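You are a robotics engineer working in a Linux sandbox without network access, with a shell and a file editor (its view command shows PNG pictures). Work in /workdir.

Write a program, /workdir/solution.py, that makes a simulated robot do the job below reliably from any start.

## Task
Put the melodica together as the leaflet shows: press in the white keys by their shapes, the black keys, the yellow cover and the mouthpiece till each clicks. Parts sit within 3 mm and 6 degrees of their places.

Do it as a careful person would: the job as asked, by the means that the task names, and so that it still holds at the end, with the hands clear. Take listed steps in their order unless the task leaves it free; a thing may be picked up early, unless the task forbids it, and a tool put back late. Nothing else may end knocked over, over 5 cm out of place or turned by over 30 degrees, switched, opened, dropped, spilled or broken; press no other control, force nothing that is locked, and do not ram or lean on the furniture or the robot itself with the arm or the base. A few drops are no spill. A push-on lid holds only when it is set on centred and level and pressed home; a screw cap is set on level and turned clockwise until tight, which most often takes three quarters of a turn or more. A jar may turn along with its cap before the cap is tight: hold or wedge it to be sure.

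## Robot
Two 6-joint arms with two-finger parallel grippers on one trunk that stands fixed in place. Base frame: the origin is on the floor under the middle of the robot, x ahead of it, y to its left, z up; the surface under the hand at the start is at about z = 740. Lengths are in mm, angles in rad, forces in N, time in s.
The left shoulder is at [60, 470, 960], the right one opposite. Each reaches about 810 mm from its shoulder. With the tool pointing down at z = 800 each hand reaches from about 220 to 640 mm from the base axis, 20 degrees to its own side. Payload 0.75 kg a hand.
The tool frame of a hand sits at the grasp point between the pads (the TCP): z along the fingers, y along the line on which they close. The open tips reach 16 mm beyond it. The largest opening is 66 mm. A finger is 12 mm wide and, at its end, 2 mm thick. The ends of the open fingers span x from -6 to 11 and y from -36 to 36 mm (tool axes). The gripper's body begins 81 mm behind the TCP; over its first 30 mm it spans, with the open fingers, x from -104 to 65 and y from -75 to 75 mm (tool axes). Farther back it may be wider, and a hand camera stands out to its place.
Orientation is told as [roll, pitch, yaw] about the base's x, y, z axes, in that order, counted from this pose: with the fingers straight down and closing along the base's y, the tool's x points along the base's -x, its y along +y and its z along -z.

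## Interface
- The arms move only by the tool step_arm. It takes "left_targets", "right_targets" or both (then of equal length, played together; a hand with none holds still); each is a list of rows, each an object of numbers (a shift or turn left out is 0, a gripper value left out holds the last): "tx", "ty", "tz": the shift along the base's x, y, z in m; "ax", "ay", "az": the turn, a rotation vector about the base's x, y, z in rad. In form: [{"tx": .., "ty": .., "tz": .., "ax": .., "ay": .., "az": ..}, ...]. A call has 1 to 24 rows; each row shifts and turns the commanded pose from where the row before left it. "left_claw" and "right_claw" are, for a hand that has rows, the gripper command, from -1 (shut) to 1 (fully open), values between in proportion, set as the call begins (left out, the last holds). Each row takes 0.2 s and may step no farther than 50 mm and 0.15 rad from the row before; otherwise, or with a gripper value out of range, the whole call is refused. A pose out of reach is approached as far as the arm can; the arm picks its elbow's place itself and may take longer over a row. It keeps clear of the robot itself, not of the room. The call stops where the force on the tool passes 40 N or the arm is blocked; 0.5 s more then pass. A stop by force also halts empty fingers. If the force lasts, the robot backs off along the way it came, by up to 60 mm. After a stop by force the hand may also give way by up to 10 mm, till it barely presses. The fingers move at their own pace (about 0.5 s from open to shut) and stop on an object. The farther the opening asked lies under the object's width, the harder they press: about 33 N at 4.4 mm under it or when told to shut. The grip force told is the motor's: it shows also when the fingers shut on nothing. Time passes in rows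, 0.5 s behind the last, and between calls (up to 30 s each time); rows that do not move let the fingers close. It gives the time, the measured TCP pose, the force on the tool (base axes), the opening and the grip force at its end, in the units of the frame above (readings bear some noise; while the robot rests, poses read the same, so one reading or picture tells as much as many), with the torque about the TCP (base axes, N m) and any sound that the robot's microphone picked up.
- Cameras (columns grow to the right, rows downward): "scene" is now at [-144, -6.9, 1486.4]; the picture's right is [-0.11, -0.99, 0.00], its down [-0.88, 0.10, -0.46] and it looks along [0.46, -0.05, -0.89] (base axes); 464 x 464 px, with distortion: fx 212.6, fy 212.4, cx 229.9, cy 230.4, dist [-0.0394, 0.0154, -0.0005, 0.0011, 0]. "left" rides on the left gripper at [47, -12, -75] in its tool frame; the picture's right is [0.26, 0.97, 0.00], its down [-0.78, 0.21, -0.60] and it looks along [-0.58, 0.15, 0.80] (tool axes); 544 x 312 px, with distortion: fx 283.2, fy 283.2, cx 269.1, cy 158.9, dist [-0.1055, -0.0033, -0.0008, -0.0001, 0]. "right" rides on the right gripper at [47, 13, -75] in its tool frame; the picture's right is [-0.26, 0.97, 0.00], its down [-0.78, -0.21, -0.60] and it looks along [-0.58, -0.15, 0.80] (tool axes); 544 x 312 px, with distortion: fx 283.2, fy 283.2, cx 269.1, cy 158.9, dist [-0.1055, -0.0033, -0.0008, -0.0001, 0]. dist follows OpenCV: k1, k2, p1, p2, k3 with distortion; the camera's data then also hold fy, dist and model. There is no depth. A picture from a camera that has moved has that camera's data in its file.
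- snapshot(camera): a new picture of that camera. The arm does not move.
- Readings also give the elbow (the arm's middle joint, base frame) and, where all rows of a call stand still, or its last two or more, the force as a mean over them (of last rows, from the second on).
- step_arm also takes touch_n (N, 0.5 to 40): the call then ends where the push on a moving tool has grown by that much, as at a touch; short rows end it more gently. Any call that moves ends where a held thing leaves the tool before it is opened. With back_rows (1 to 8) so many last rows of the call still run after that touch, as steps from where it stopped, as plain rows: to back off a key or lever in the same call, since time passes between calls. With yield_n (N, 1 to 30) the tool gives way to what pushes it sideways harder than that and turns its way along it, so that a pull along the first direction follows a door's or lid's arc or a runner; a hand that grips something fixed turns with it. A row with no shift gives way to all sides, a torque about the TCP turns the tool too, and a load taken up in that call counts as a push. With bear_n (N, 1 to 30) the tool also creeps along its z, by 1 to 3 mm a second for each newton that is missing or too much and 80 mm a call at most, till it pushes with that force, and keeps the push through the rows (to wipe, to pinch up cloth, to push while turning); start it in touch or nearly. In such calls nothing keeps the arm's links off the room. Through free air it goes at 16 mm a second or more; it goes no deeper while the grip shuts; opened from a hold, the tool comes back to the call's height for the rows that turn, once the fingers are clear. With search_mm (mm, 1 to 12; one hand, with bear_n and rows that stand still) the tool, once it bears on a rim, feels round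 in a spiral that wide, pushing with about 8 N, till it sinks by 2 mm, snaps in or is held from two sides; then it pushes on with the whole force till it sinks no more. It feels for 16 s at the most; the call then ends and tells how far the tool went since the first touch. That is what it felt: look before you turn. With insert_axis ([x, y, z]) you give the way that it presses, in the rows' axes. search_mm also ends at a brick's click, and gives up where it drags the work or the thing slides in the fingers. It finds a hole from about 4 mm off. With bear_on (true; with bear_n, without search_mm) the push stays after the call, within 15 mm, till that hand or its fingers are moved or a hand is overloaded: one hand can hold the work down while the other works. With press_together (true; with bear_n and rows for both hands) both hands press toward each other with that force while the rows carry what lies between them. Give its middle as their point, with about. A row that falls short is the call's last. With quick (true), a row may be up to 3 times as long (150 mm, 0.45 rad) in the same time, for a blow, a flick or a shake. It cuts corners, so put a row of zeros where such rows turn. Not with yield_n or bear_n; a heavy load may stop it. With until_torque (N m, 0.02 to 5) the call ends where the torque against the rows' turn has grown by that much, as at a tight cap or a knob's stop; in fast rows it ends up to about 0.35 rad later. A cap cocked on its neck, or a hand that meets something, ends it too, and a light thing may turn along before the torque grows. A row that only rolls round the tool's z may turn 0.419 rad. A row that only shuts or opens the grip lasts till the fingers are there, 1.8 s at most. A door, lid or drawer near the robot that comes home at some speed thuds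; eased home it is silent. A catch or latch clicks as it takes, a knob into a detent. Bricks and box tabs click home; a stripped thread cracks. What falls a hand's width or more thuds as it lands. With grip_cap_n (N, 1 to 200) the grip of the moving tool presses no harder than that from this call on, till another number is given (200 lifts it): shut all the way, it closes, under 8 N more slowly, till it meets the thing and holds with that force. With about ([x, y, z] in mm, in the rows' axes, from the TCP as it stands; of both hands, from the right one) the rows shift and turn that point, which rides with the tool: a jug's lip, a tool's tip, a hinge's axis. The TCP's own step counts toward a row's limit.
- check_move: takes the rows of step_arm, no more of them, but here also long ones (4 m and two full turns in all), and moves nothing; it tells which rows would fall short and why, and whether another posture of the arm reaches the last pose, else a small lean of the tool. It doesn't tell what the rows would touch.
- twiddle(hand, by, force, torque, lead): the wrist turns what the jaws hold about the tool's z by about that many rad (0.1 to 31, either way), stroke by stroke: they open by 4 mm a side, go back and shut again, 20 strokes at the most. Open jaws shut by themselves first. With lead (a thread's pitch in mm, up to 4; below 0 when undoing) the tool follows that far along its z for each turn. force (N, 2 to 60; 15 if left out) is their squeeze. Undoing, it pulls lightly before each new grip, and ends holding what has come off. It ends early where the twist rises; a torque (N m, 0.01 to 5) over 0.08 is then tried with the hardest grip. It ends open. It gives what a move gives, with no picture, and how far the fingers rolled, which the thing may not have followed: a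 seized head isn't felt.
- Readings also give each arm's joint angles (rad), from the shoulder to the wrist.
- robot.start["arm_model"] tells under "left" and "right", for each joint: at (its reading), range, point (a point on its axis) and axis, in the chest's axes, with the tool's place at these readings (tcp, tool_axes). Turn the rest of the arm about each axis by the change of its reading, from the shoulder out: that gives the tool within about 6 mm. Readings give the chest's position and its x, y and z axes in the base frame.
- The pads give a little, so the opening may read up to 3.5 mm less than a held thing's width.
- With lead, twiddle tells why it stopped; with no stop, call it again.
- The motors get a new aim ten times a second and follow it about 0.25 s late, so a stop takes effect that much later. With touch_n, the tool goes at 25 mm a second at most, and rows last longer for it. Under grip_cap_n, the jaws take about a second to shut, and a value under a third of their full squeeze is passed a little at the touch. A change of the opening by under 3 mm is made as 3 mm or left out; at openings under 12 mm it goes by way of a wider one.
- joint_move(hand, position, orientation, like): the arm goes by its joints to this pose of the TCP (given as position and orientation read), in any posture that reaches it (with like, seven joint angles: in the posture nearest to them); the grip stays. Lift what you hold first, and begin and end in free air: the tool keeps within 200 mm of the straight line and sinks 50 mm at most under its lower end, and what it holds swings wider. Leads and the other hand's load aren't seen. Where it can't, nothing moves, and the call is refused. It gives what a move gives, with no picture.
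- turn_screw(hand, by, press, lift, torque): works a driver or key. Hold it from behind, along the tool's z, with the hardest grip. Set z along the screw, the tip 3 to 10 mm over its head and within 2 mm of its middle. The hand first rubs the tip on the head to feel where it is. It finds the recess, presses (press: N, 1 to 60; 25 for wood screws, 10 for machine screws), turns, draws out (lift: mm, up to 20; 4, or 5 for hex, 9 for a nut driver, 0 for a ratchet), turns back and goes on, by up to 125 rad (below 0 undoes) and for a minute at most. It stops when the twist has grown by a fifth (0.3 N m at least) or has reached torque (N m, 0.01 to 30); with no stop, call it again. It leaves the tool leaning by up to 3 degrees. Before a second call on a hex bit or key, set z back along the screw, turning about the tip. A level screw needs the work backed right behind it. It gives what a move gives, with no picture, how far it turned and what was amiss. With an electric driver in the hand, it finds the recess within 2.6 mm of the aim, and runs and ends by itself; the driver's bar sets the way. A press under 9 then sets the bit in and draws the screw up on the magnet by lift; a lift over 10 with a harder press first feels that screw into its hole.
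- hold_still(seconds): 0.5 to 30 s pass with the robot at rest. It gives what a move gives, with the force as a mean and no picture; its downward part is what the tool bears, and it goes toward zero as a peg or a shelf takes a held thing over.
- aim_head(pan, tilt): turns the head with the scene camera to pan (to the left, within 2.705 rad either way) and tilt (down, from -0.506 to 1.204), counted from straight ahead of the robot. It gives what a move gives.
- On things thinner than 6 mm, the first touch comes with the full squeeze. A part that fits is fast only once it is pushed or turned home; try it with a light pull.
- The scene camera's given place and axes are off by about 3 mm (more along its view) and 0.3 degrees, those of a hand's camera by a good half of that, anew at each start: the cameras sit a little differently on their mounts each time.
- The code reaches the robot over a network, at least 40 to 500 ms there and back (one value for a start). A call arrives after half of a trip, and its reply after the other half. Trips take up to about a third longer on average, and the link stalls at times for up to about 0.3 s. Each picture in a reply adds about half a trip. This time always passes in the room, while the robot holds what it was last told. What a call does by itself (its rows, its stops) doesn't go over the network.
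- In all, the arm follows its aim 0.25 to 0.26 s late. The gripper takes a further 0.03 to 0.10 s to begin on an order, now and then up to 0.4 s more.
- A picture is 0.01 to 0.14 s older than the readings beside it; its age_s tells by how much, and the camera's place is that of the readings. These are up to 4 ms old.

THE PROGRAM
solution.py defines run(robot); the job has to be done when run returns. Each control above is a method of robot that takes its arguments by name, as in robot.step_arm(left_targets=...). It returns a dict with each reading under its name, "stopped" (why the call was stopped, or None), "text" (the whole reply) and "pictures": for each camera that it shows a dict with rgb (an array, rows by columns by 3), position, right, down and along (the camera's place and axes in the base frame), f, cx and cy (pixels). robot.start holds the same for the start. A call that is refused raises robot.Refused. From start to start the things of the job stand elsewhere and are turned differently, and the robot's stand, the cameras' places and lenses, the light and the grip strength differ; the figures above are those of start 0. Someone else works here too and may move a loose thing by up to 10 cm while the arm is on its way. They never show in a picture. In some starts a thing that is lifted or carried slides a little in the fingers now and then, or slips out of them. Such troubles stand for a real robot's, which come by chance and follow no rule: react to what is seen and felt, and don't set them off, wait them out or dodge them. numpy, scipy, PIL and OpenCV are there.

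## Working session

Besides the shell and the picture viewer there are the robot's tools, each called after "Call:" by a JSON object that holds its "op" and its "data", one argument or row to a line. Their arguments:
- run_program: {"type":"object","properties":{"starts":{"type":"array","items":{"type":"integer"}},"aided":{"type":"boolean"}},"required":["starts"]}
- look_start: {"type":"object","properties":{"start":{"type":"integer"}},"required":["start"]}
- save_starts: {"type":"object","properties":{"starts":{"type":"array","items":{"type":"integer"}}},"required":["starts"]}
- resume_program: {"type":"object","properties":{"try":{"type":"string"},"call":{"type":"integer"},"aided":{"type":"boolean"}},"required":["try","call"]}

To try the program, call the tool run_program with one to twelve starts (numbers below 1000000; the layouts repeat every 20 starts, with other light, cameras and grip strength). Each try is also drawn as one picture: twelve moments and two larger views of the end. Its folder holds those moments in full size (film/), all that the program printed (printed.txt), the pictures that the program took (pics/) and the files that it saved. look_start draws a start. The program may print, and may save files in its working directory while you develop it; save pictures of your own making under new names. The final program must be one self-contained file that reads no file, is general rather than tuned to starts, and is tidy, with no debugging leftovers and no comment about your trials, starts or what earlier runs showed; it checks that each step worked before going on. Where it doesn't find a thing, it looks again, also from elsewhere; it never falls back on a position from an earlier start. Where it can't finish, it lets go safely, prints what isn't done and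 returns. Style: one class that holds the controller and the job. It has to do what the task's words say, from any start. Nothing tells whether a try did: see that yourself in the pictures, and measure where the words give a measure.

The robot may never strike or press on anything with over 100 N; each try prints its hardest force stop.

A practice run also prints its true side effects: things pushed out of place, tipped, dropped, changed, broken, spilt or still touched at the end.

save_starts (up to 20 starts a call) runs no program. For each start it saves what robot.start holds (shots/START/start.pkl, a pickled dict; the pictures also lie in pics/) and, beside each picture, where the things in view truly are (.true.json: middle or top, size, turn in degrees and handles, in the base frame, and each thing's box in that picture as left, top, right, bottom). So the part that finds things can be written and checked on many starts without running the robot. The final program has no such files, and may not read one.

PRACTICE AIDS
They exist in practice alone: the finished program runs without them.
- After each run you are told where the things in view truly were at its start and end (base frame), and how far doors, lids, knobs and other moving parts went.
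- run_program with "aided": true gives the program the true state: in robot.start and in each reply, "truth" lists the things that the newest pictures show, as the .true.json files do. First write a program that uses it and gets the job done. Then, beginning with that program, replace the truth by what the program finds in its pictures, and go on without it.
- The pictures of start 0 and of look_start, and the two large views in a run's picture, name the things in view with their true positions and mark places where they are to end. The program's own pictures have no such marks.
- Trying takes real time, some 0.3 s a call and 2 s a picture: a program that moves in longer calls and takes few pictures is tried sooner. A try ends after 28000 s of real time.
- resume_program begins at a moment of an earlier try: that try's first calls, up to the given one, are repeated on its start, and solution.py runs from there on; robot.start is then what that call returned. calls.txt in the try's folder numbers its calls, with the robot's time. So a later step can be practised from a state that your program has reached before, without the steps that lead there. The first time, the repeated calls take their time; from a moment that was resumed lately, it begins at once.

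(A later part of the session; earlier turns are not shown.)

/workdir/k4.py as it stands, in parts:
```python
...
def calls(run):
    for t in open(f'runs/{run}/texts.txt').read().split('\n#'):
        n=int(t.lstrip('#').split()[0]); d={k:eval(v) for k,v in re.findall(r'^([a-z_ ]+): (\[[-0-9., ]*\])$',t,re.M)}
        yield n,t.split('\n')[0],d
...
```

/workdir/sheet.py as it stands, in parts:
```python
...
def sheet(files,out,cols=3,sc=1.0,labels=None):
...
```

View /workdir/v/a.png

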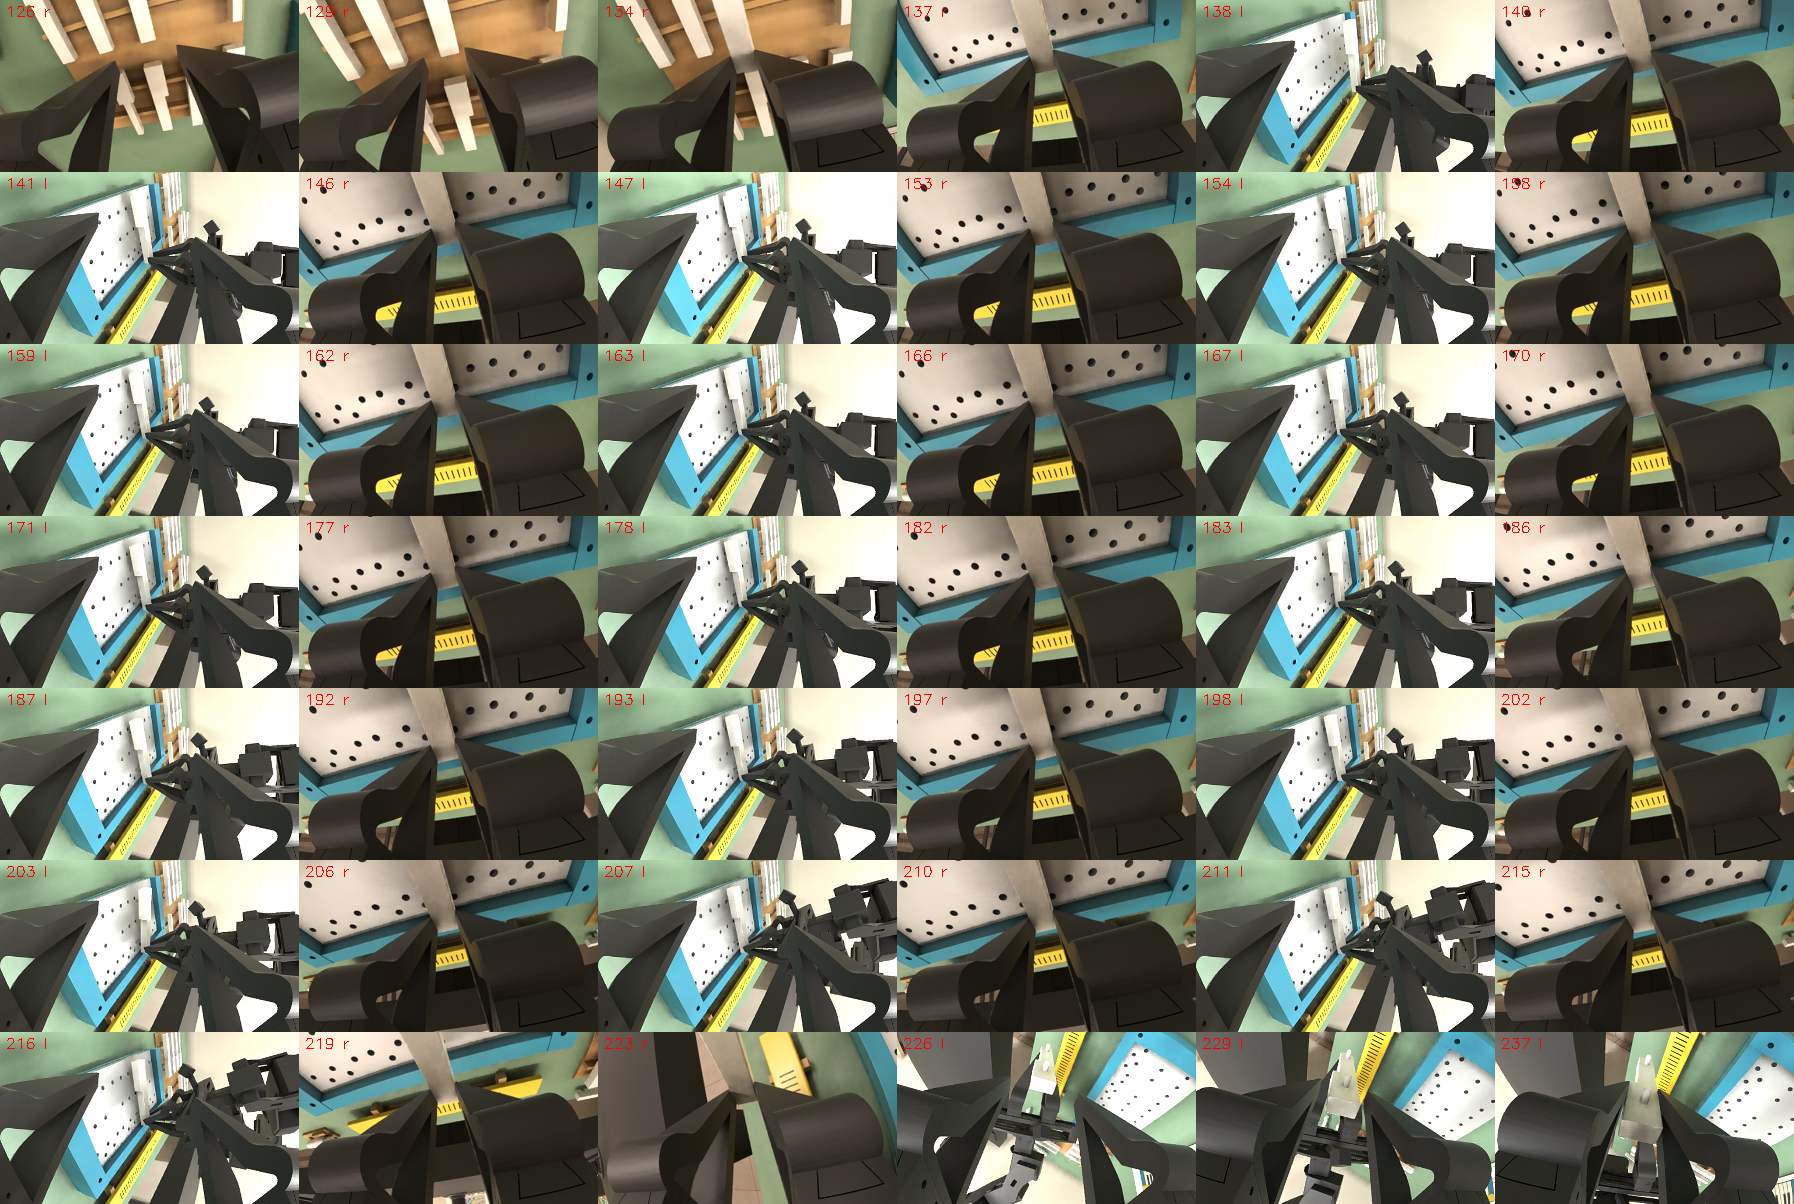

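View /workdir/runs/057_start702/film.png

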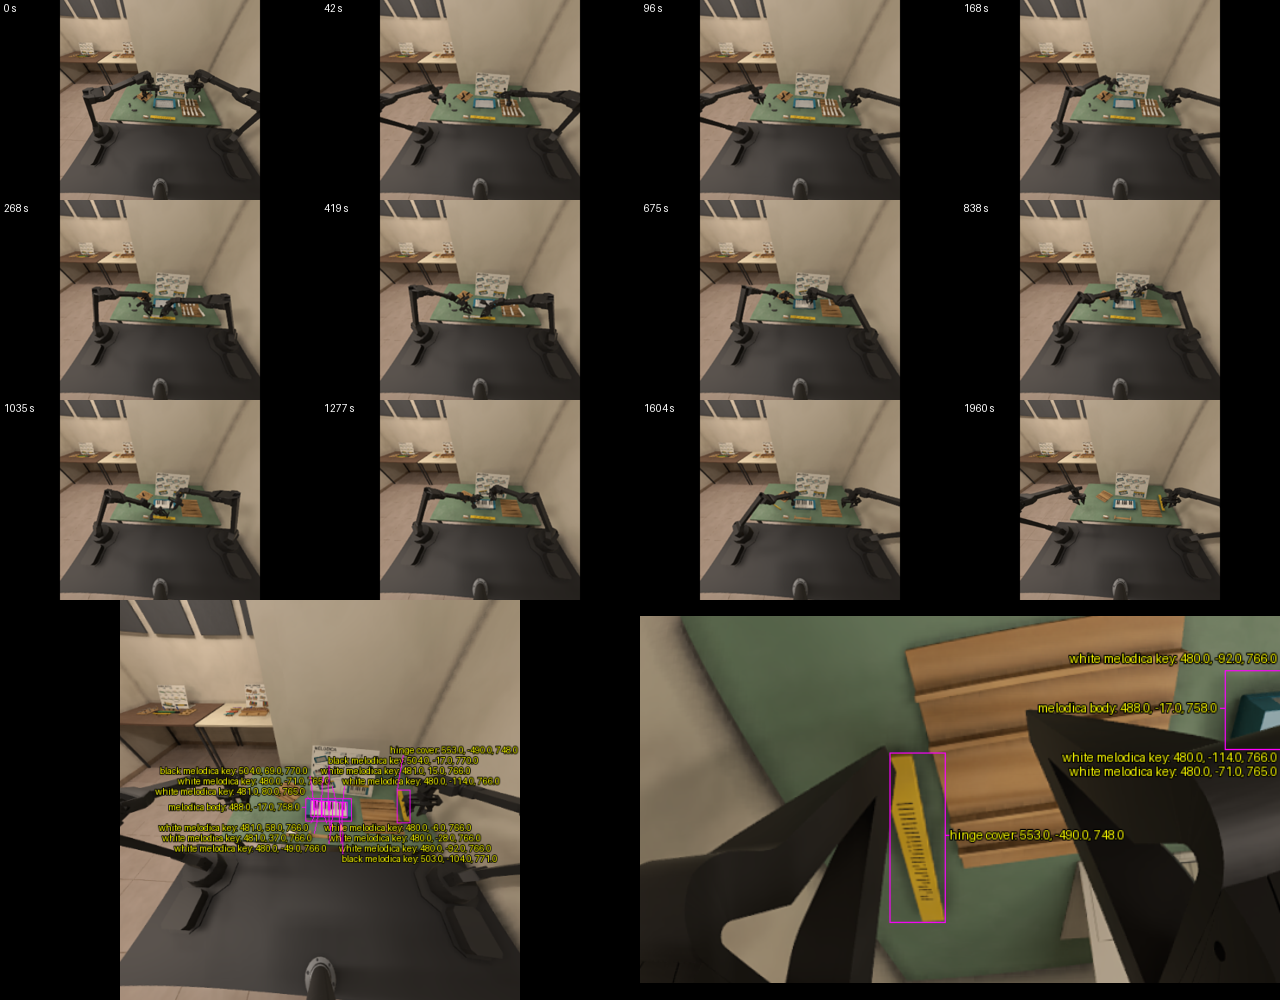

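```bash
cd /workdir && tail -n 150 runs/057_start702/calls.txt | awk '{printf "%s:%s%s ", $1, int($2), ($4=="snapshot"?"S":"")}'; echo; sed -n 1,330p src/p5_controller.py
```

```text
1046:1654 1047:1654S 1048:1686 1049:1688 1050:1689S 1051:1690 1052:1691 1053:1692S 1054:1693 1055:1694 1056:1697 1057:1699 1058:1704 1059:1707 1060:1708 1061:1710 1062:1712 1063:1715 1064:1715S 1065:1717 1066:1717S 1067:1720 1068:1720S 1069:1725 1070:1726S 1071:1728 1072:1729S 1073:1731 1074:1734 1075:1734S 1076:1736 1077:1736S 1078:1739 1079:1739S 1080:1742 1081:1742S 1082:1746 1083:1747S 1084:1749 1085:1749S 1086:1751 1087:1751S 1088:1753 1089:1754S 1090:1757 1091:1757S 1092:1759 1093:1759S 1094:1762 1095:1762S 1096:1766 1097:1766S 1098:1768 1099:1769S 1100:1772 1101:1772S 1102:1776 1103:1777 1104:1779 1105:1779S 1106:1783 1107:1784S 1108:1786 1109:1786S 1110:1789 1111:1790S 1112:1793 1113:1793S 1114:1795 1115:1796S 1116:1798 1117:1798S 1118:1801 1119:1801S 1120:1803 1121:1803S 1122:1806 1123:1806S 1124:1808 1125:1809S 1126:1811 1127:1811S 1128:1814 1129:1814S 1130:1818 1131:1821 1132:1821S 1133:1829 1134:1833 1135:1833S 1136:1834 1137:1836 1138:1836S 1139:1837 1140:1839 1141:1840 1142:1842 1143:1843S 1144:1847 1145:1850 1146:1850S 1147:1851 1148:1855 1149:1859 1150:1859S 1151:1861 1152:1862 1153:1862S 1154:1863 1155:1865 1156:1866 1157:1868 1158:1869 1159:1871 1160:1872S 1161:1875 1162:1883 1163:1885 1164:1886 1165:1888 1166:1889 1167:1892 1168:1892S 1169:1896 1170:1897S 1171:1900 1172:1900S 1173:1902 1174:1903S 1175:1907 1176:1907S 1177:1911 1178:1914 1179:1918 1180:1918S 1181:1919 1182:1921 1183:1921S 1184:1922 1185:1923 1186:1925 1187:1926 1188:1928 1189:1929S 1190:1948 1191:1951 1192:1952 1193:1954 1194:1955 1195:1959 


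# ---------------------------------------------------------------- the robot's own errors

# Shift and turn of the arm's foot, joint offsets, and the joints' give per N m.
ERROR_SPREAD = np.r_[5, 5, 0.7, np.array([0.4, 0.4, 0.1, 0.8, 0.7, 0.5, 2.5, 2.5, 2.5]) * DEG,
                     np.array([0.001, 0.03, 0.05, 0.2, 0.2, 0.001]) * DEG]
# Offset of the command, sag per N m, dead band, dead band per N m, and a local remainder.
DRIVE_MEAN = np.r_[np.zeros(6), np.array([0, -0.3, -4, 0, 0, 0, 2.5, 8, 6, 3.5, 3, 2.5, 0, 1.0, 0, 0, 0, 0]) / 1000,
                   np.zeros(6)]
DRIVE_SPREAD = np.r_[[4.0] * 3, [0.012] * 3,
                     np.array([0.01, 1, 3, 5, 5, 0.01, 1.5, 4, 3, 1, 1.5, 1, 0.01, 0.5, 0.5, 0.01, 0.01, 0.01]) / 1000,
                     [0.0015] * 6]
JITTER = np.r_[[0.5] * 3, [0.002] * 3]
# With the elbow straighter than this, the readings may be farther off than the error model tells.
TRUSTED_ELBOW = 0.8
# Pushing: the joints' stiffness in N mm per rad, the forces tried in turn, and one push's course.
JOINT_STIFFNESS = np.array([50, 265, 227, 78, 37, 10.4]) * 1000
FORCES = (7, 12, 17, 23, 29, 35, 42)
PULSE, SHORT_PULSE = (0.2, 0.4, 0.6, 1, 1, 1, 0.5, 0.15, 0), (0.5, 1, 1, 1, 0.3, 0)


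def true_tool(hand, errors, q):
    """Where the tool really is when the motors read q."""
    return untwist(errors[:6]) @ forward(hand, q + errors[6:12] + errors[12:] * weight_torque(q))[0]


def motor_angles(hand, errors, tool):
    """What the motors read when the tool really is at these poses."""
    q = backward(hand, inverse(untwist(errors[:6])) @ tool) - errors[6:12]
    return q - errors[12:] * weight_torque(q)


def step_between(a, b):
    """Shift and turn, in the base's axes, that lead from one pose to another."""
    return np.r_[b[:3, 3] - a[:3, 3], twist(b @ inverse(a))[3:]]


def jacobian(hand, q):
    tools = forward(hand, q + 1e-5 * np.vstack([np.zeros(6), np.eye(6)]))[0]
    return np.array([step_between(tools[0], tool) for tool in tools[1:]]).T / 1e-5


def drive_terms(q, way):
    """Rows that turn the drive model into each joint's lead of command over reading."""
    load = weight_torque(q)
    return np.hstack([np.diag(load), np.diag(way), np.diag(way * np.abs(load)), np.eye(6)])


def solve_least_squares(residual, start, spread, rounds=6):
    """Gauss-Newton with soft outlier weights, and a prior of the given spread about the start."""
    x = np.zeros(len(start))
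    for done in range(rounds):
        now = residual(start + x * spread)
        slopes = np.array([residual(start + (x + 1e-3 * axis) * spread) - now
                           for axis in np.eye(len(x))]).T / 1e-3
        weight = 1 / (1 + (now / 3) ** 2) if done > 1 else np.ones(len(now))
        x -= np.linalg.solve(slopes.T @ (slopes * weight[:, None]) + np.eye(len(x)),
                             slopes.T @ (weight * now) + x)
    return start + x * spread


REST = {hand: backward(hand, tool_pose((330, 400 * SIDE[hand], 940))) for hand in HANDS}


def effort_between(a, b):
    """About how far, in mm, some point of the arm moves from one posture to another."""
    return norm((a - b) * [520, 520, 400, 230, 230, 120], axis=-1)


class Assembler:
    """Drives both arms and puts the melodica together."""

    def __init__(self, robot):
        self.robot = robot
        self.reading = robot.start
        self.table = 740.0
        self.arms = {}
        for hand in HANDS:
            picture = robot.start["pictures"][hand]
            tool = self.read_tool(hand)
            mount = inverse(tool) @ camera_pose(picture)
            q = backward(hand, tool)
            self.arms[hand] = Record(
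                q=q, way=np.zeros(6), errors=np.zeros(len(ERROR_SPREAD)),
                command=forward(hand, q + drive_terms(q, np.zeros(6)) @ DRIVE_MEAN[6:])[0],
                drive=DRIVE_MEAN.copy(), drive_cover=np.diag(DRIVE_SPREAD ** 2),
                told_mount=mount, mount=mount, lens=lens_of(picture), size=picture["rgb"].shape, gain=np.ones(3),
                held=None, grip_force=FULL_GRIP, offers=None)
        self.clicks, self.attempts = 0, collections.Counter()
        self.body = self.home = self.mat = self.standing = None
        self.leaflet_solids = []
        self.body_astray, self.doubts = False, []
        self.racks, self.parts, self.seated, self.stands = [], [], [], {}
        self.fixtures = list(TRUNK)
        self.dice = np.random.default_rng(0)

    # ------------------------------------------------------------ readings

    def read_tool(self, hand):
        return tool_pose(self.reading[hand + "_position"], self.reading[hand + "_orientation"])

    def tool(self, hand):
        return true_tool(hand, self.arms[hand].errors, self.arms[hand].q)

    def joints_for(self, hand, tool):
        return motor_angles(hand, self.arms[hand].errors, tool)

    def opening(self, hand):
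        return self.reading[hand + "_width"]

    def look(self, hand):
        """A picture from a hand's camera, with the fingers masked and the camera's true pose."""
        arm = self.arms[hand]
        picture = self.robot.snapshot(camera=hand)["pictures"][hand]
        arm.q = backward(hand, camera_pose(picture) @ inverse(arm.told_mount))
        tool = self.tool(hand)
        view = view_of(picture, arm.gain, arm.lens, tool @ arm.mount,
                       [placed(one, tool) for one in finger_solids(self.opening(hand))]
                       + [placed(one, self.tool(OTHER[hand])) for one in hand_solids(OTHER[hand], self.opening(OTHER[hand]))])
        view.hand, view.tool, view.q, view.opening = hand, tool, arm.q, self.opening(hand)
        return view

    def blank_view(self, hand):
        """A view without a picture, to try out what a hand's camera would see past its open fingers."""
        arm = self.arms[hand]
        return view_of({"rgb": np.zeros(arm.size)}, 1, arm.lens, arm.mount, finger_solids(FULL_OPENING))

    def overview(self, picture=None):
        """A picture from the scene camera, with the robot masked."""
        picture = picture or self.robot.snapshot(camera="scene")["pictures"]["scene"]
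        return view_of(picture, balance([picture["rgb"]]), lens_of(picture), camera_pose(picture),
                       TRUNK + self.leaflet_solids + self.arm_obstacles("left") + self.arm_obstacles("right"))

    # ------------------------------------------------------------ driving

    def send(self, commands, **options):
        """Take the hands' commanded poses through these poses, one a row."""
        rows = {}
        for hand, poses in commands.items():
            steps = [step_between(a, b) for a, b in zip([self.arms[hand].command, *poses], poses)]
            rows[hand + "_targets"] = [
                dict(zip(("tx", "ty", "tz", "ax", "ay", "az"), map(float, step / [1e3, 1e3, 1e3, 1, 1, 1])))
                for step in steps]
        self.reading = self.robot.step_arm(**rows, **options)
        self.clicks += any(line.startswith("heard") and ("snap" in line or "click" in line)
                           for line in self.reading["text"].splitlines())
        for hand, poses in commands.items():
            self.arms[hand].command, self.arms[hand].q = poses[-1], backward(hand, self.read_tool(hand))
        upset = HANDS if self.reading["stopped"] else commands if "short by" in self.reading["text"] else ()
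        for hand in upset:
            self.forget_command(hand)
        if upset: self.note("UPSET", self.reading["stopped"])
        for hand, arm in self.arms.items():
            if arm.held and self.opening(hand) < 2.5:
                arm.held = None
                self.doubts.append(self.tool(hand)[:3, 3])
                raise Setback("the part slipped out of the fingers")
        return not upset

    def forget_command(self, hand):
        """The robot may have moved the commanded pose by itself: start again from the reading."""
        arm = self.arms[hand]
        arm.way = np.zeros(6)
        arm.command = self.command_for(hand, arm.q, arm.way)
        arm.drive_cover[:6, :6] += np.diag((3 * DRIVE_SPREAD[:6]) ** 2)

    def command_for(self, hand, q, way):
        """The commanded pose that brings joints, moving this way, to rest at q."""
        return forward(hand, q + drive_terms(q, way) @ self.arms[hand].drive[6:])[0]

    def learn_drive(self, hand, way, travel, doubt):
        """Kalman update of sag and friction from the joints that have just slid to rest."""
        arm = self.arms[hand]
        keep = np.r_[np.ones(24), [np.exp(-travel / 0.3)] * 6]
        arm.drive *= keep
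        arm.drive_cover = arm.drive_cover * np.outer(keep, keep) + np.diag(DRIVE_SPREAD ** 2 * (1.0002 - keep ** 2))
        slid = np.abs(way) > 0.99
        rows = np.hstack([np.linalg.inv(jacobian(hand, arm.q)), drive_terms(arm.q, way)])[slid]
        jitter = rows[:, :6] * JITTER
        surprise = (backward(hand, arm.command) - arm.q)[slid] - rows @ arm.drive
        spread = rows @ arm.drive_cover @ rows.T + jitter @ jitter.T + np.eye(len(rows)) * (0.0012 * doubt) ** 2
        gain = arm.drive_cover @ rows.T @ np.linalg.inv(spread)
        limit = 3 * np.sqrt(np.diag(spread))
        arm.drive += gain @ np.clip(surprise, -limit, limit)
        arm.drive_cover -= gain @ rows @ arm.drive_cover
        arm.command = pose(arm.command[:3, 3] - arm.drive[:3],
                           pose(turn=-arm.drive[3:6])[:3, :3] @ arm.command[:3, :3])
        arm.drive[:6] = 0

    def follow(self, paths, rest=1, free=True, **options):
        """Move the joints through paths, one point a row, making up for sag and friction."""
        count = max(len(path) for path in paths.values()) + rest
        commands, starts, runs = {}, {}, {}
        for hand, path in paths.items():
            arm = self.arms[hand]
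            starts[hand], runs[hand], commands[hand] = arm.q, np.zeros(6), []
            for before, q in zip([arm.q, *path], path):
                runs[hand] = np.where(runs[hand] * (q - before) >= 0, runs[hand], 0) + q - before
                arm.way = np.clip(runs[hand] / 0.0015, -1, 1)
                commands[hand].append(self.command_for(hand, q, arm.way))
            commands[hand] += commands[hand][-1:] * (count - len(path))
        commands = self.within_row_limits(commands, 2.9 if options.get("quick") else 1.0)
        count = len(next(iter(commands.values())))
        for rows in np.array_split(np.arange(count), (count + 23) // 24):
            if not self.send({hand: [poses[i] for i in rows] for hand, poses in commands.items()}, **options):
                return False
        if free:
            for hand in paths:
                moved, way = self.arms[hand].q - starts[hand], self.arms[hand].way
                way = np.where((np.abs(way) < 0.99) & (np.abs(moved) > 0.003) & (np.abs(moved) < 0.02), np.sign(moved), way)
                self.learn_drive(hand, way, norm(moved), 4.0 if options.get("quick") else 1.0)
        return True

    def within_row_limits(self, commands, scale):
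        """The same commands, with rows that are too long cut up."""
        result = {hand: [self.arms[hand].command] for hand in commands}
        for poses in zip(*commands.values()):
            gaps = [apart(result[hand][-1], p) for hand, p in zip(commands, poses)]
            pieces = int(max(max(shift / 49, turn / 0.147) for shift, turn in gaps) / scale) + 1
            for hand, p in zip(commands, poses):
                last = result[hand][-1]
                result[hand] += [blend(last, p, (k + 1) / pieces) for k in range(pieces)]
        return {hand: poses[1:] for hand, poses in result.items()}

    def line(self, hand, goal, pace):
        """Joint path that takes the tool straight to a pose, pace mm a row."""
        start = self.tool(hand)
        shift, turn = apart(start, goal)
        count = int(max(shift, 300 * turn) / pace) + 1
        return self.joints_for(hand, np.array([blend(start, goal, (k + 1) / count) for k in range(count)]))

    def straight(self, hand, goal, pace=12.0, **options):
        return self.follow({hand: self.line(hand, goal, pace)}, **options)

    def timed(self, hand, corners, speed):
        """Rows along a polyline of joint angles, eased in and out."""
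        fine = np.vstack([corners[:1]] + [np.linspace(a, b, 21)[1:] for a, b in zip(corners, corners[1:])])
        tools = forward(hand, fine)[0]
        gaps = np.array([apart(a, b) for a, b in zip(tools, tools[1:])])
        effort = np.maximum((gaps / [45, 0.14]).max(1), np.abs(np.diff(fine, axis=0)).max(1) / 0.16)
        done = np.r_[0, np.cumsum(effort + 1e-9)] / speed
        count = int(done[-1]) + 3
        pace = np.minimum(np.minimum(np.arange(1, count + 1) / 2, np.arange(count, 0, -1) ** 2 / 7), 1)
        marks = np.cumsum(pace) / pace.sum() * done[-1]
        return np.array([np.interp(marks, done, column) for column in fine.T]).T

    def grip(self, hand, opening, rows=2, force=FULL_GRIP):
        options = {hand + "_claw": float(np.clip(2 * opening / FULL_OPENING - 1, -1, 1))}
        if force != self.arms[hand].grip_force:
            options["grip_cap_n"] = self.arms[hand].grip_force = force
        return self.send({hand: [self.arms[hand].command] * rows}, **options)

    # ------------------------------------------------------------ paths

    def true_joints(self, hand, q):
        return q + self.arms[hand].errors[6:12]

    def arm_obstacles(self, hand, q=None):
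        """An arm, with what it holds, as solids."""
        arm = self.arms[hand]
        q = arm.q if q is None else q
        solids = [placed(one, untwist(arm.errors[:6]))
                  for one in arm_solids(hand, self.true_joints(hand, q), self.opening(hand))]
        return solids + self.load_solids(hand, true_tool(hand, arm.errors, q))

    def load_solids(self, hand, tool):
        held = self.arms[hand].held
        return [placed(one, tool @ held.pose) for one in SHAPES[held.kind].solids] if held else []

    def clutter(self):
        """The layer over the table in which all the low things lie."""
        return [box((0, 1200), (-1000, 1000), (600, self.table + 46))]

    def arm_room(self, hand, q, solids, most=30.0, opening=None):
        """How near the arm and its load come to the solids, or the hand to its forearm."""
        arm = self.arms[hand]
        q = self.true_joints(hand, np.reshape(q, (-1, 6)))
        tools, elbows, wrists = forward(hand, q)
        points = np.vstack(hand_points(hand, round(self.opening(hand) if opening is None else opening, -1), False))
        if arm.held:
            points = np.vstack([points, carry(arm.held.pose, SHAPES[arm.held.kind].points[::8])])
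        forearms = np.tile(np.eye(4), (len(q), 1, 1))
        forearms[:, :3, 2], forearms[:, :3, 3] = unit(wrists - elbows), elbows
        axis = np.outer(np.linspace(0, FOREARM, 11), UP)
        wrist_bend = np.tile(np.eye(4), (len(q), 1, 1))
        wrist_bend[:, :3, :3] = rotations(1, q[:, 4]) @ rotations(2, q[:, 5])
        wrist_bend = pose((0, 0, FOREARM)) @ wrist_bend @ pose((0, 0, HAND_LENGTH))
        return np.minimum.reduce([
            room(untwist(arm.errors[:6]) @ tools, points, solids, most),
            room(forearms, axis, solids, most + FOREARM_RADIUS) - FOREARM_RADIUS,
            room(wrist_bend, points[norm(points[:, :2], axis=1) > 60], [FOREARM_SOLID], most) + 10])

    def route(self, hand, goal, margin=22.0):
        """A short polyline of joint angles that leads to the goal clear of everything."""
        start = self.arms[hand].q
        groups = [self.fixtures + self.arm_obstacles(OTHER[hand]), self.clutter()]
        ends = [self.arm_room(hand, [start, goal], solids) for solids in groups]
        known = {}

        def clear(i, j):
            if (i, j) not in known:
                q = np.linspace(nodes[i], nodes[j], int(effort_between(nodes[i], nodes[j]) / 14) + 3)
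                away = np.array([effort_between(q, start), effort_between(q, goal)]).T
                known[i, j] = all(
                    (self.arm_room(hand, q[part], solids) >= np.minimum((end - 2 + 0.1 * away[part]).min(1), margin)).all()
                    for part in (np.s_[2::5], np.s_[:]) for solids, end in zip(groups, ends))
            return known[i, j]

        nodes = np.array([start, goal])
        if clear(0, 1):
            return nodes
        tools = forward(hand, np.linspace(start, goal, 5))[0]
        for count in (0, 6, 12):
            shifts = self.dice.uniform((-120, -40, 0), (60, 200, 160), (count, 3)) * self.dice.random((count, 1)) \
                * [1, SIDE[hand], 1]
            shifts = np.vstack([np.outer((30, 70), UP), shifts])
            between = np.vstack([backward(hand, shifted(tools, shift)) for shift in shifts]
                                + [backward(hand, tools @ pose((0, 0, -60))), *np.linspace([start, goal], REST[hand], 5)[1:]])
            between = between[joint_room(between) > 0.02]
            between = between[self.arm_room(hand, between, groups[0] + groups[1]) > margin]
            nodes, known = np.vstack([start, goal, between]), {(0, 1): False}
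            lengths = effort_between(nodes[:, None], nodes[None]) + 40
            for _ in range(400):
                total, before = dijkstra(lengths, indices=0, return_predecessors=True)
                if np.isinf(total[1]):
                    break
                path = [1]
                while path[0]:
                    path.insert(0, before[path[0]])
```

```bash
cd /workdir && cat > pt.py <<'E'
# pt.py RUN t0 t1 [step]
import sys,glob,os
from sheet import sheet
run='runs/'+sys.argv[1]; A=list(map(float,sys.argv[2:]))
snaps=[(int(l.split()[0]),float(l.split()[1])) for l in open(run+'/calls.txt') if 'snapshot' in l]
pics=sorted([f for f in glob.glob(run+'/pics/*.png') if not os.path.basename(f).startswith('000_')],key=lambda f:int(os.path.basename(f).split('_')[0]))
S=[(n,t,p) for (n,t),p in zip(snaps,pics) if any(a<t<b for a,b in zip(A[::2],A[1::2]))][::int(os.environ.get('ST',1))][:42]
sheet([p for n,t,p in S],'v/a.png',6,float(os.environ.get('SC',0.5)),['%d %s %d'%(n,p.split('_')[-1][0],t) for n,t,p in S])
E
awk '$2>1380 && $2<1660' runs/057_start702/calls.txt | awk '{printf "%s:%s%s ", $1, int($2), ($4=="snapshot"?"S":"")}'; sed -n 330,485p src/p5_controller.py
```

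```text
924:1381 925:1385 926:1386 927:1388 928:1389S 929:1389S 930:1391 931:1391S 932:1392S 933:1393 934:1394 935:1395S 936:1395S 937:1398 938:1398S 939:1398S 940:1401 941:1403 942:1403S 943:1403S 944:1405 945:1407 946:1409 947:1410 948:1412 949:1414 950:1415 951:1420 952:1420S 953:1420S 954:1422 955:1425 956:1425S 957:1426 958:1428 959:1428S 960:1429 961:1431 962:1433 963:1435 964:1435S 965:1437 966:1439 967:1440 968:1443 969:1445 970:1445S 971:1448 972:1449S 973:1451 974:1451S 975:1456 976:1456S 977:1458 978:1459S 979:1462 980:1465 981:1465S 982:1467 983:1469 984:1470 985:1474 986:1474S 987:1476 988:1476S 989:1479 990:1479S 991:1483 992:1487 993:1487S 994:1490 995:1490S 996:1521 997:1524 998:1525S 999:1526 1000:1528 1001:1528S 1002:1529 1003:1530 1004:1533 1005:1535 1006:1543 1007:1545 1008:1547 1009:1549 1010:1550 1011:1554 1012:1558 1013:1558S 1014:1561 1015:1561S 1016:1563 1017:1564S 1018:1567 1019:1567S 1020:1572 1021:1572S 1022:1603 1023:1606 1024:1606S 1025:1607 1026:1609 1027:1609S 1028:1610 1029:1611 1030:1615 1031:1617 1032:1624 1033:1627 1034:1628 1035:1630 1036:1632 1037:1634 1038:1635S 1039:1640 1040:1640S 1041:1642 1042:1643S 1043:1647 1044:1650 1045:1651S 1046:1654 1047:1654S                     path.insert(0, before[path[0]])
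                blocked = next((pair for pair in zip(path, path[1:]) if not clear(*pair)), None)
                if blocked is None:
                    return nodes[path]
                lengths[blocked] = 0
        return None

    def travel(self, hand, tool):
        """Take a hand to a pose through free air; the other hand, if empty, makes way for it."""
        goal, other = self.joints_for(hand, tool), OTHER[hand]
        if joint_room(goal) <= 0:
            raise Setback("the %s hand does not reach there" % hand)
        idle = not self.arms[other].held and effort_between(self.arms[other].q, REST[other]) > 20
        if idle and self.arm_room(hand, goal, self.arm_obstacles(other))[0] < 20:
            self.make_way(other, self.arm_obstacles(hand, goal))
        corners = self.route(hand, goal)
        if corners is None and idle:
            self.drive(other, self.route(other, REST[other]))
            corners = self.route(hand, goal)
        self.drive(hand, corners)

    def drive(self, hand, corners):
        if corners is None:
            raise Setback("there is no way for the %s hand" % hand)
        if not self.follow({hand: self.timed(hand, corners, 1.1 if self.arms[hand].held else 1.6)}, quick=True):
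            raise Setback("the %s hand was stopped on its way" % hand)

    def make_way(self, hand, solids):
        """Draw a hand back toward its resting place till it is well clear of the solids."""
        stops = np.linspace(self.arms[hand].q, REST[hand], 6)[1:]
        solids = solids + self.arm_obstacles(OTHER[hand])
        free = (self.arm_room(hand, stops, solids, 70) > 60) & (self.arm_room(hand, stops, self.fixtures + self.clutter()) > 22)
        self.drive(hand, self.route(hand, stops[free][0] if free.any() else REST[hand]))

    def park(self, hand):
        if effort_between(self.arms[hand].q, REST[hand]) > 20:
            self.travel(hand, true_tool(hand, self.arms[hand].errors, REST[hand]))

    def downward(self, count, lean):
        """So many random poses whose z points down, leaning by up to lean."""
        heading, spin = self.dice.uniform(-np.pi, np.pi, (2, count))
        return leaning(heading, lean * np.sqrt(self.dice.random(count)), spin)

    def viewpoints(self, hand, targets, distances, lean, most=250, solids=()):
        """Free tool poses whose camera looks down on one of the targets, leaning by up to lean."""
        count = 12 * most
        cameras = self.downward(count, lean)
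        cameras[:, :3, 3] = (self.dice.choice(np.reshape(targets, (-1, 3)), count)
                             - cameras[:, :3, :3] @ [0, -0.2, 1] * self.dice.uniform(*distances, (count, 1)))
        tools = cameras @ inverse(self.arms[hand].mount)
        q = self.joints_for(hand, tools)
        tools = tools[(joint_room(q) > 0.1) & (q[:, 2] > TRUSTED_ELBOW)][:most]
        solids = [*self.fixtures, *self.clutter(), *solids]
        return tools[self.arm_room(hand, self.joints_for(hand, tools), solids) > 22]

    def tour(self, hand, tools):
        """Pictures from those of the tool poses that can be reached, the nearest one first."""
        views, tools = [], list(tools)
        while tools:
            efforts = effort_between(self.joints_for(hand, np.array(tools)), self.arms[hand].q)
            with contextlib.suppress(Setback):
                self.travel(hand, tools.pop(efforts.argmin()))
                views.append(self.look(hand))
        if not views:
            raise Setback("the %s camera cannot get there" % hand)
        return views

    # ------------------------------------------------------------ calibration

    def fit_mount(self, hand, views):
        """Where the camera sits on the hand, from the outline of its own fingers."""
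        arm = self.arms[hand]
        views = [Record(rgb=view.rgb, lens=arm.lens, pose=np.eye(4), clear=np.full_like(view.clear, 255),
                        fingers=shape_of(finger_blades(view.opening), 2.5, DARK)) for view in views]
        steps = (0, -3, 3, -6, 6)
        fits = [fit_fingers(views, inverse(arm.told_mount), shift) for shift in corners_of(steps, steps, [0])]
        self.note("mount", hand, [fit.share for fit in fits], twist(arm.told_mount @ max(fits, key=lambda fit: fit.share).pose) * U)
        arm.mount = inverse(max(fits, key=lambda fit: fit.share).pose)

    def fit_lens(self, hand, matches):
        """Focal length and centre of a hand's camera, from its pictures of the holes."""
        arm = self.arms[hand]

        def residual(change):
            lens = arm.lens + np.r_[change[0], change, np.zeros(4)]
            gaps = []
            for match in matches:
                match.relative, match.information = fit_points(lens, match.relative, match.points, match.pixels)
                gaps.append((project(lens, carry(match.relative, match.points)) - match.pixels).ravel())
            return np.concatenate(gaps) / 0.2

        change = solve_least_squares(residual, np.zeros(3), np.full(3, 1.5), 3)
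        residual(change)
        arm.lens = arm.lens + np.r_[change[0], change, np.zeros(4)]

    def fit_arms(self, matches):
        """Both arms' errors and the body's pose, from how the cameras saw the hole plate."""
        size = len(ERROR_SPREAD)
        whiten = {hand: [np.linalg.cholesky(np.linalg.inv(
            0.04 * np.linalg.inv(match.information) + np.linalg.inv(stiffness(0.2, 0.05)))).T
            for match in matches[hand]] for hand in HANDS}

        def residual(x):
            body, gaps = flat_pose(*x[-4:]), []
            for k, hand in enumerate(HANDS):
                errors, nudge = np.split(x[k * (size + 6):(k + 1) * (size + 6)], [size])
                cameras = true_tool(hand, errors, np.array([match.q for match in matches[hand]])) \
                    @ untwist(nudge) @ self.arms[hand].mount
                gaps += [w @ twist(inverse(camera @ match.relative) @ body)
                         for w, camera, match in zip(whiten[hand], cameras, matches[hand])]
            return np.concatenate(gaps)

        spread = np.r_[np.tile(np.r_[ERROR_SPREAD, [0.4] * 3, [0.15 * DEG] * 3], 2), 10, 10, 0.5, 0.1]
        start = np.r_[np.zeros(len(spread) - 4), self.body[:3, 3], yaw_of(self.body)]
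        x = solve_least_squares(residual, start, spread)
        self.note("arms", norm(residual(x).reshape(-1, 6), axis=1), np.abs((x - start) / spread)[:-4].max())
        if (norm(residual(x).reshape(-1, 6), axis=1) > 20).sum() > 1 or np.abs((x - start) / spread)[:-4].max() > 4.5:
            raise Setback("the pictures of the body do not agree")
        for k, hand in enumerate(HANDS):
            arm = self.arms[hand]
            arm.errors, nudge = np.split(x[k * (size + 6):(k + 1) * (size + 6)], [size])
            arm.mount = untwist(nudge) @ arm.mount
        self.body = self.home = flat_pose(*x[-4:])
        self.table = x[-2]

    def calibrate(self):
        """Show the hole plate to each hand's camera from all round, and fit cameras and arms to it.

        The hands take two turns each, so that it shows if the body is moved meanwhile.
        """
        self.survey()
        views = {hand: [] for hand in HANDS}
        for (count, opening), hand in itertools.product(((8, FULL_OPENING), (2, 25)), HANDS):
            self.grip(hand, FULL_OPENING, 1)
            tools = self.viewpoints(hand, carry(self.body, PLATE_Z * UP), (170, 330), 0.75)
            views[hand] += self.tour(hand, tools[far_apart(self.joints_for(hand, tools) * [3, 2, 1.5, 1, 1, 0.6], count)])
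            if opening < FULL_OPENING:
                self.grip(hand, opening, 3)
                views[hand].append(self.look(hand))
            self.park(hand)
        spots = {hand: [dark_spots(view) for view in views[hand]] for hand in HANDS}
        options = []
        for body in (self.body, self.body @ pose(turn=np.pi * UP)):
            matches = {hand: [match for match in map(functools.partial(match_holes, body=body, slack=60),
                                                     views[hand], spots[hand]) if match] for hand in HANDS}
            options.append((min(map(len, matches.values())), body, matches))
        count, body, matches = max(options, key=lambda option: option[0])
        self.note("holes", [o[0] for o in options], [[len(m.pixels) for m in ms] for ms in matches.values()])
        if count < 6:
            raise Setback("the body's holes were not made out")
        self.body = body
        for hand in HANDS:
            self.fit_lens(hand, matches[hand])
            self.fit_mount(hand, views[hand] + 2 * views[hand][-1:])
            self.arms[hand].gain *= balance([view.rgb for view in views[hand]])
        self.fit_arms(matches)
```

```bash
cd /workdir && python pt.py 057_start702 1422 1720 1832 1865 && cat src/p7_planning.py
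```

```text
    # ------------------------------------------------------------ planning

    def obstacles(self, but=None):
        """All that is on and round the table, as solids; what lies loose on the body is always taken off first."""
        return (self.ground() + self.fixtures + sum(self.stands.values(), [])
                + [one for part in self.parts if part is not but and not self.on_body(part) for one in solids_of(part)])

    def stance_costs(self, hand, tools, openings, solids):
        """What it costs a hand to work at each of the tool poses; infinite where it cannot."""
        cost = np.full(len(tools), np.inf)
        index = np.flatnonzero(tools[:, 2, 2] < -0.2)
        cost[index] = strain(self.joints_for(hand, tools[index])) + 0.1 * sum(
            strain(self.joints_for(hand, away)) for away in (tools[index] @ STAND_OFF, shifted(tools[index], 55 * UP)))
        cost = crowding(hand, tools, openings, solids, cost)
        index = np.flatnonzero(np.isfinite(cost))
        cost[index] += barrier(self.arm_room(hand, self.joints_for(hand, tools[index]), self.fixtures, 20, 20) - 4, 3)
        return cost

    def picks(self, hand, part):
        """The holds by which a hand can take a part where it lies."""
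        holds, solids = grasps_of(part.kind), self.obstacles(part)
        wide, narrow = (self.stance_costs(hand, part.pose @ holds.pose, holds.width + more, solids) for more in (12, 6))
        return charged(holds, np.minimum(wide, narrow + 2), opening=holds.width + np.where(wide < narrow + 2, 12, 6))

    def awkward_picks(self, hand, part):
        """Skewed holds by which a hand can at least lift a part where it lies: random ones, and others near the best.

        A poor hold counts for more far out, where a part that is squeezed away would be lost.
        """
        solids, groups = self.obstacles(part), []
        stake = max(norm((centre_of(part) - SHOULDER[hand])[:2]) - 640, 0) / 25
        tips = shifted(self.downward(30000, 1.35), centre_of(part) + 8 * UP)
        cost = self.stance_costs(hand, tips @ pose(-TIP), 30, solids[:1] + self.fixtures)
        if np.isinf(cost.min()):
            return some(grasps_of(part.kind), [])
        odds = np.exp(-cost / 4)
        tips = self.dice.choice(tips, 7000, p=odds / odds.sum())
        tips[:, :3, 3] = carry(part.pose, self.dice.choice(skin(SHAPES[part.kind].solids, 1.7), len(tips)))
        for scale in (1, 1, 0.5, 0.5, 0):
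            holds = together([pinches(part.kind, inverse(part.pose) @ chunk) for chunk in np.array_split(tips, 30)])
            stance = self.stance_costs(hand, part.pose @ holds.pose, holds.opening, solids)
            groups.append(charged(holds, stake * holds.cost + stance))
            best = varied(together(groups), 15)
            if not len(best.cost):
                break
            steps = self.dice.normal(0, scale * np.array([2, 0, 2, 0.08, 0.08, 0.12]), (80, 6))
            tips = (part.pose @ best.pose[:, None] @ pose(TIP) @ [untwist(step) for step in steps]).reshape(-1, 4, 4)
        return best

    def rakes(self, hand, part):
        """Strokes that draw a far part toward an arm: the fingertips' pose behind it or else on it, and the pull."""
        centre, points = centre_of(part), carry(part.pose, SHAPES[part.kind].points[::3])
        outward = (centre - SHOULDER[hand]) * [1, 1, 0]
        opening = round(np.clip(np.ptp(points @ np.cross(UP, unit(outward))) / 2 - 10, 0, 50))
        turn, lean, spin, behind, length = np.array(list(itertools.product(
            np.linspace(-0.6, 0.6, 7), np.linspace(0, 1.2, 9), (-1, 1), range(-4, 60, 4), (35, 70, 105)))).T
        heading = np.arctan2(outward[1], outward[0]) + turn
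        away, tips = np.c_[np.cos(heading), np.sin(heading), 0 * heading], hand_points(hand, opening, True)[0]
        tools = shifted(leaning(heading + np.pi / 2, lean, spin * np.pi / 2), centre + away * behind[:, None]) @ pose(-TIP)
        tools[:, 2, 3] += self.table + 1 - spread_out(tools, tips)[..., 2].min(1)
        raised = np.zeros(len(tools))
        for _ in range(12):
            raised += 1.5 * (room(shifted(tools, np.outer(raised, UP)), tips, solids_of(part)[:2], 1) < 0)
        tools, pulls = shifted(tools, np.outer(raised, UP)), -away * length[:, None]
        others = self.obstacles(part)[1:]
        cost = self.stance_costs(hand, tools, opening, others) + np.abs(behind - 10) / 10 + raised + 4 * turn ** 2 + 400 / length
        cost[(norm(outward) < 620) | (behind < 8) & (raised < 8)] = np.inf
        for share in (0.25, 0.5, 0.75, 1):
            cost = crowding(hand, shifted(tools, share * pulls), opening, others, cost)
            free = np.flatnonzero(np.isfinite(cost))
            cost[free] += barrier(room([pose(share * pull) for pull in pulls[free]], points, others, 20), 5) / 4
        return charged(Record(pose=tools, pull=pulls, raised=raised, opening=np.full(len(tools), opening), cost=0), cost)

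    def setting_costs(self, hand, kind, seat, holds, out=STARTED):
        """For each way round and each hold, what it costs a hand to bring a part into its seat with that in view."""
        tools = (SYMMETRY[kind][:, None] @ holds.pose).reshape(-1, 4, 4)
        widths, solids = np.tile(holds.width, len(SYMMETRY[kind])), self.obstacles()
        cost = self.stance_costs(hand, self.body @ shifted(seat, -out * INWARD[kind]) @ tools, widths + 5, solids)
        cost += 10 * (tools[:, :3, 0] @ INWARD[kind] > 0) * (kind == "mouthpiece")
        cost += 3 * (np.abs(spread_out(tools, [TIP])[..., 0] - NARROWS).min(1) < 7) * (kind == "cover")
        home = crowding(hand, self.body @ seat @ tools, widths + 2, solids, cost)
        return np.minimum(home, cost + 2).reshape(len(SYMMETRY[kind]), -1)

    def offers(self, hand):
        """Easy tool poses, with their costs, at which a hand can hold a part out to the other one."""
        arm = self.arms[hand]
        if arm.offers is None:
            tools = np.tile(np.eye(4), (20000, 1, 1))
            tools[:, :3, :3] = Rotation.random(len(tools), self.dice).as_matrix()
            tools[:, :3, 3] = self.dice.uniform((270, -40, self.table + 75), (380, 40, self.table + 170), (len(tools), 3))
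            tools = tools[(tools[:, 2, 2] < 0.1) & (tools[:, 1, 2] * SIDE[hand] < 0.3)]
            cost = strain(self.joints_for(hand, tools)) + (tools[:, 2, 3] - self.table - 75) / 60 + (tools[:, 0, 3] - 270) / 150
            tools, cost = tools[cost < 4], cost[cost < 4]
            free = self.arm_room(hand, self.joints_for(hand, tools), self.fixtures + self.clutter()) > 22
            arm.offers = Record(pose=tools[free], cost=cost[free])
        return arm.offers

    def meeting_costs(self, giver, offers, relative):
        """For each offer, the cost of both hands' postures when the taker's tool is so placed to the giver's."""
        tools = offers.pose @ relative
        low = spread_out(tools, OUTLINE)[..., 2].min(1) - self.table
        return offers.cost + strain(self.joints_for(OTHER[giver], tools)) + barrier(low - 60, 5)

    def passing_costs(self, giver, hold, others, limit):
        """The costs of the other holds, with that of passing a part on to them from this hold added."""
        relatives = inverse(hold.pose) @ others.pose
        solids = hand_solids(giver, round(hold.width + 10)) + finger_blades(round(hold.width))
        cost = others.cost + hold.cost + HANDOVER_COST
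        cost[(cost > limit) | (norm(spread_out(relatives, [-95 * UP])[:, 0] + 95 * UP, axis=1) < 90)] = np.inf
        cost = crowding(OTHER[giver], relatives, others.width + 12, solids, cost, 3)
        for back, more in ((0, 0), (25, 12)):
            cost[np.isinf(crowding(OTHER[giver], relatives @ pose(-back * UP), others.width + more, solids, cost, 2))] = np.inf
        for back in (WITHDRAWAL / 2, WITHDRAWAL):
            cost = np.minimum(crowding(OTHER[giver], pose(back * UP) @ relatives, others.width, solids, cost, 1), cost + 15)
        for i in np.flatnonzero(np.isfinite(cost)):
            cost[i] += self.meeting_costs(giver, some(self.offers(giver), np.s_[:500]), relatives[i]).min()
        return cost

    def best_chain(self, hand, kind, seat, holds, endings, limit=np.inf, breadth=1):
        """The cheapest row of holds, hand after hand, from one of these to one that sets the part in."""
        best = Record(cost=limit, holds=[])
        if not len(holds.cost):
            return best
        direct = holds.cost + self.setting_costs(hand, kind, seat, holds).min(0)
        if direct.min() < best.cost:
            best = Record(cost=direct.min(), holds=[some(holds, direct.argmin())])
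        chains = [[hold] for hold in each(varied(holds, 24 * breadth))]
        for giver in (hand, OTHER[hand]):
            for chain in chains:
                cost = self.passing_costs(giver, chain[-1], endings[OTHER[giver]], best.cost)
                if cost.min(initial=np.inf) < best.cost:
                    best = Record(cost=cost.min(), holds=chain + [some(endings[OTHER[giver]], cost.argmin())])
            if giver == hand:
                spare = best.cost - HANDOVER_COST - endings[hand].cost.min(initial=1e3) - 2
                chains = self.relays(giver, kind, chains[:5], min(spare, 100))
        return best

    def relays(self, giver, kind, chains, limit):
        """The chains, carried on by holds in which the other hand only passes the part back."""
        longer = []
        for chain in chains:
            if chain[-1].cost + HANDOVER_COST < limit:
                holds = varied(grasps_of(kind), 250)
                holds = charged(holds, self.passing_costs(giver, chain[-1], holds, limit) - holds.cost)
                longer += [chain + [hold] for hold in each(varied(holds, 40 // len(chains)))]
        return longer

    def endings(self, kind, seat, breadth):
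        """For each hand, good holds from which it can set a part into its seat."""
        holds, count = grasps_of(kind), 30 * breadth * len(SYMMETRY[kind][:5])
        return {hand: varied(charged(holds, self.setting_costs(hand, kind, seat, holds).min(0)), count) for hand in HANDS}

    def doubt_costs(self, part, holds):
        """A part that was poorly seen, is one too many or has been missed costs more, and is tried in other ways."""
        surplus = sum(other.kind == part.kind and other.merit < part.merit for other in self.parts) < -self.missing(part.kind)
        return (60 * max(0.7 - part.share, 0) + 15 * surplus + 4 * part.failures
                + 3 * min(part.failures, 1) * self.dice.random(len(holds.cost)))

    def wanted(self, kind):
        """The parts of which one is to be taken next."""
        return [part for part in self.parts if self.on_body(part)] or [part for part in self.parts if part.kind == kind]

    def choose_pick(self, kind, seat):
        """The part, hand and hold with which a seat is filled most easily; the search is widened if none is easy."""
        options = [(part, hand, self.picks(hand, part)) for part in self.wanted(kind) if part.kind == kind for hand in HANDS]
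        for part, _, holds in options:
            holds.cost += self.doubt_costs(part, holds)
        options.sort(key=lambda option: option[2].cost.min(initial=np.inf))
        choice, limit = None, 100.0
        for breadth in (1, 4):
            endings = self.endings(kind, seat, breadth)
            for part, hand, holds in options:
                chain = self.best_chain(hand, kind, seat, holds, endings, limit, breadth)
                if chain.holds:
                    choice, limit = (part, hand, chain), chain.cost
            if limit < EASY:
                break
        return choice

    def chain_onward(self, hand, kind, seat):
        """The best row of holds from the one that a hand has."""
        for breadth in (1, 8):
            chain = self.best_chain(hand, kind, seat, self.hold_of(hand), self.endings(kind, seat, breadth))
            if chain.cost < EASY:
                break
        return chain
```

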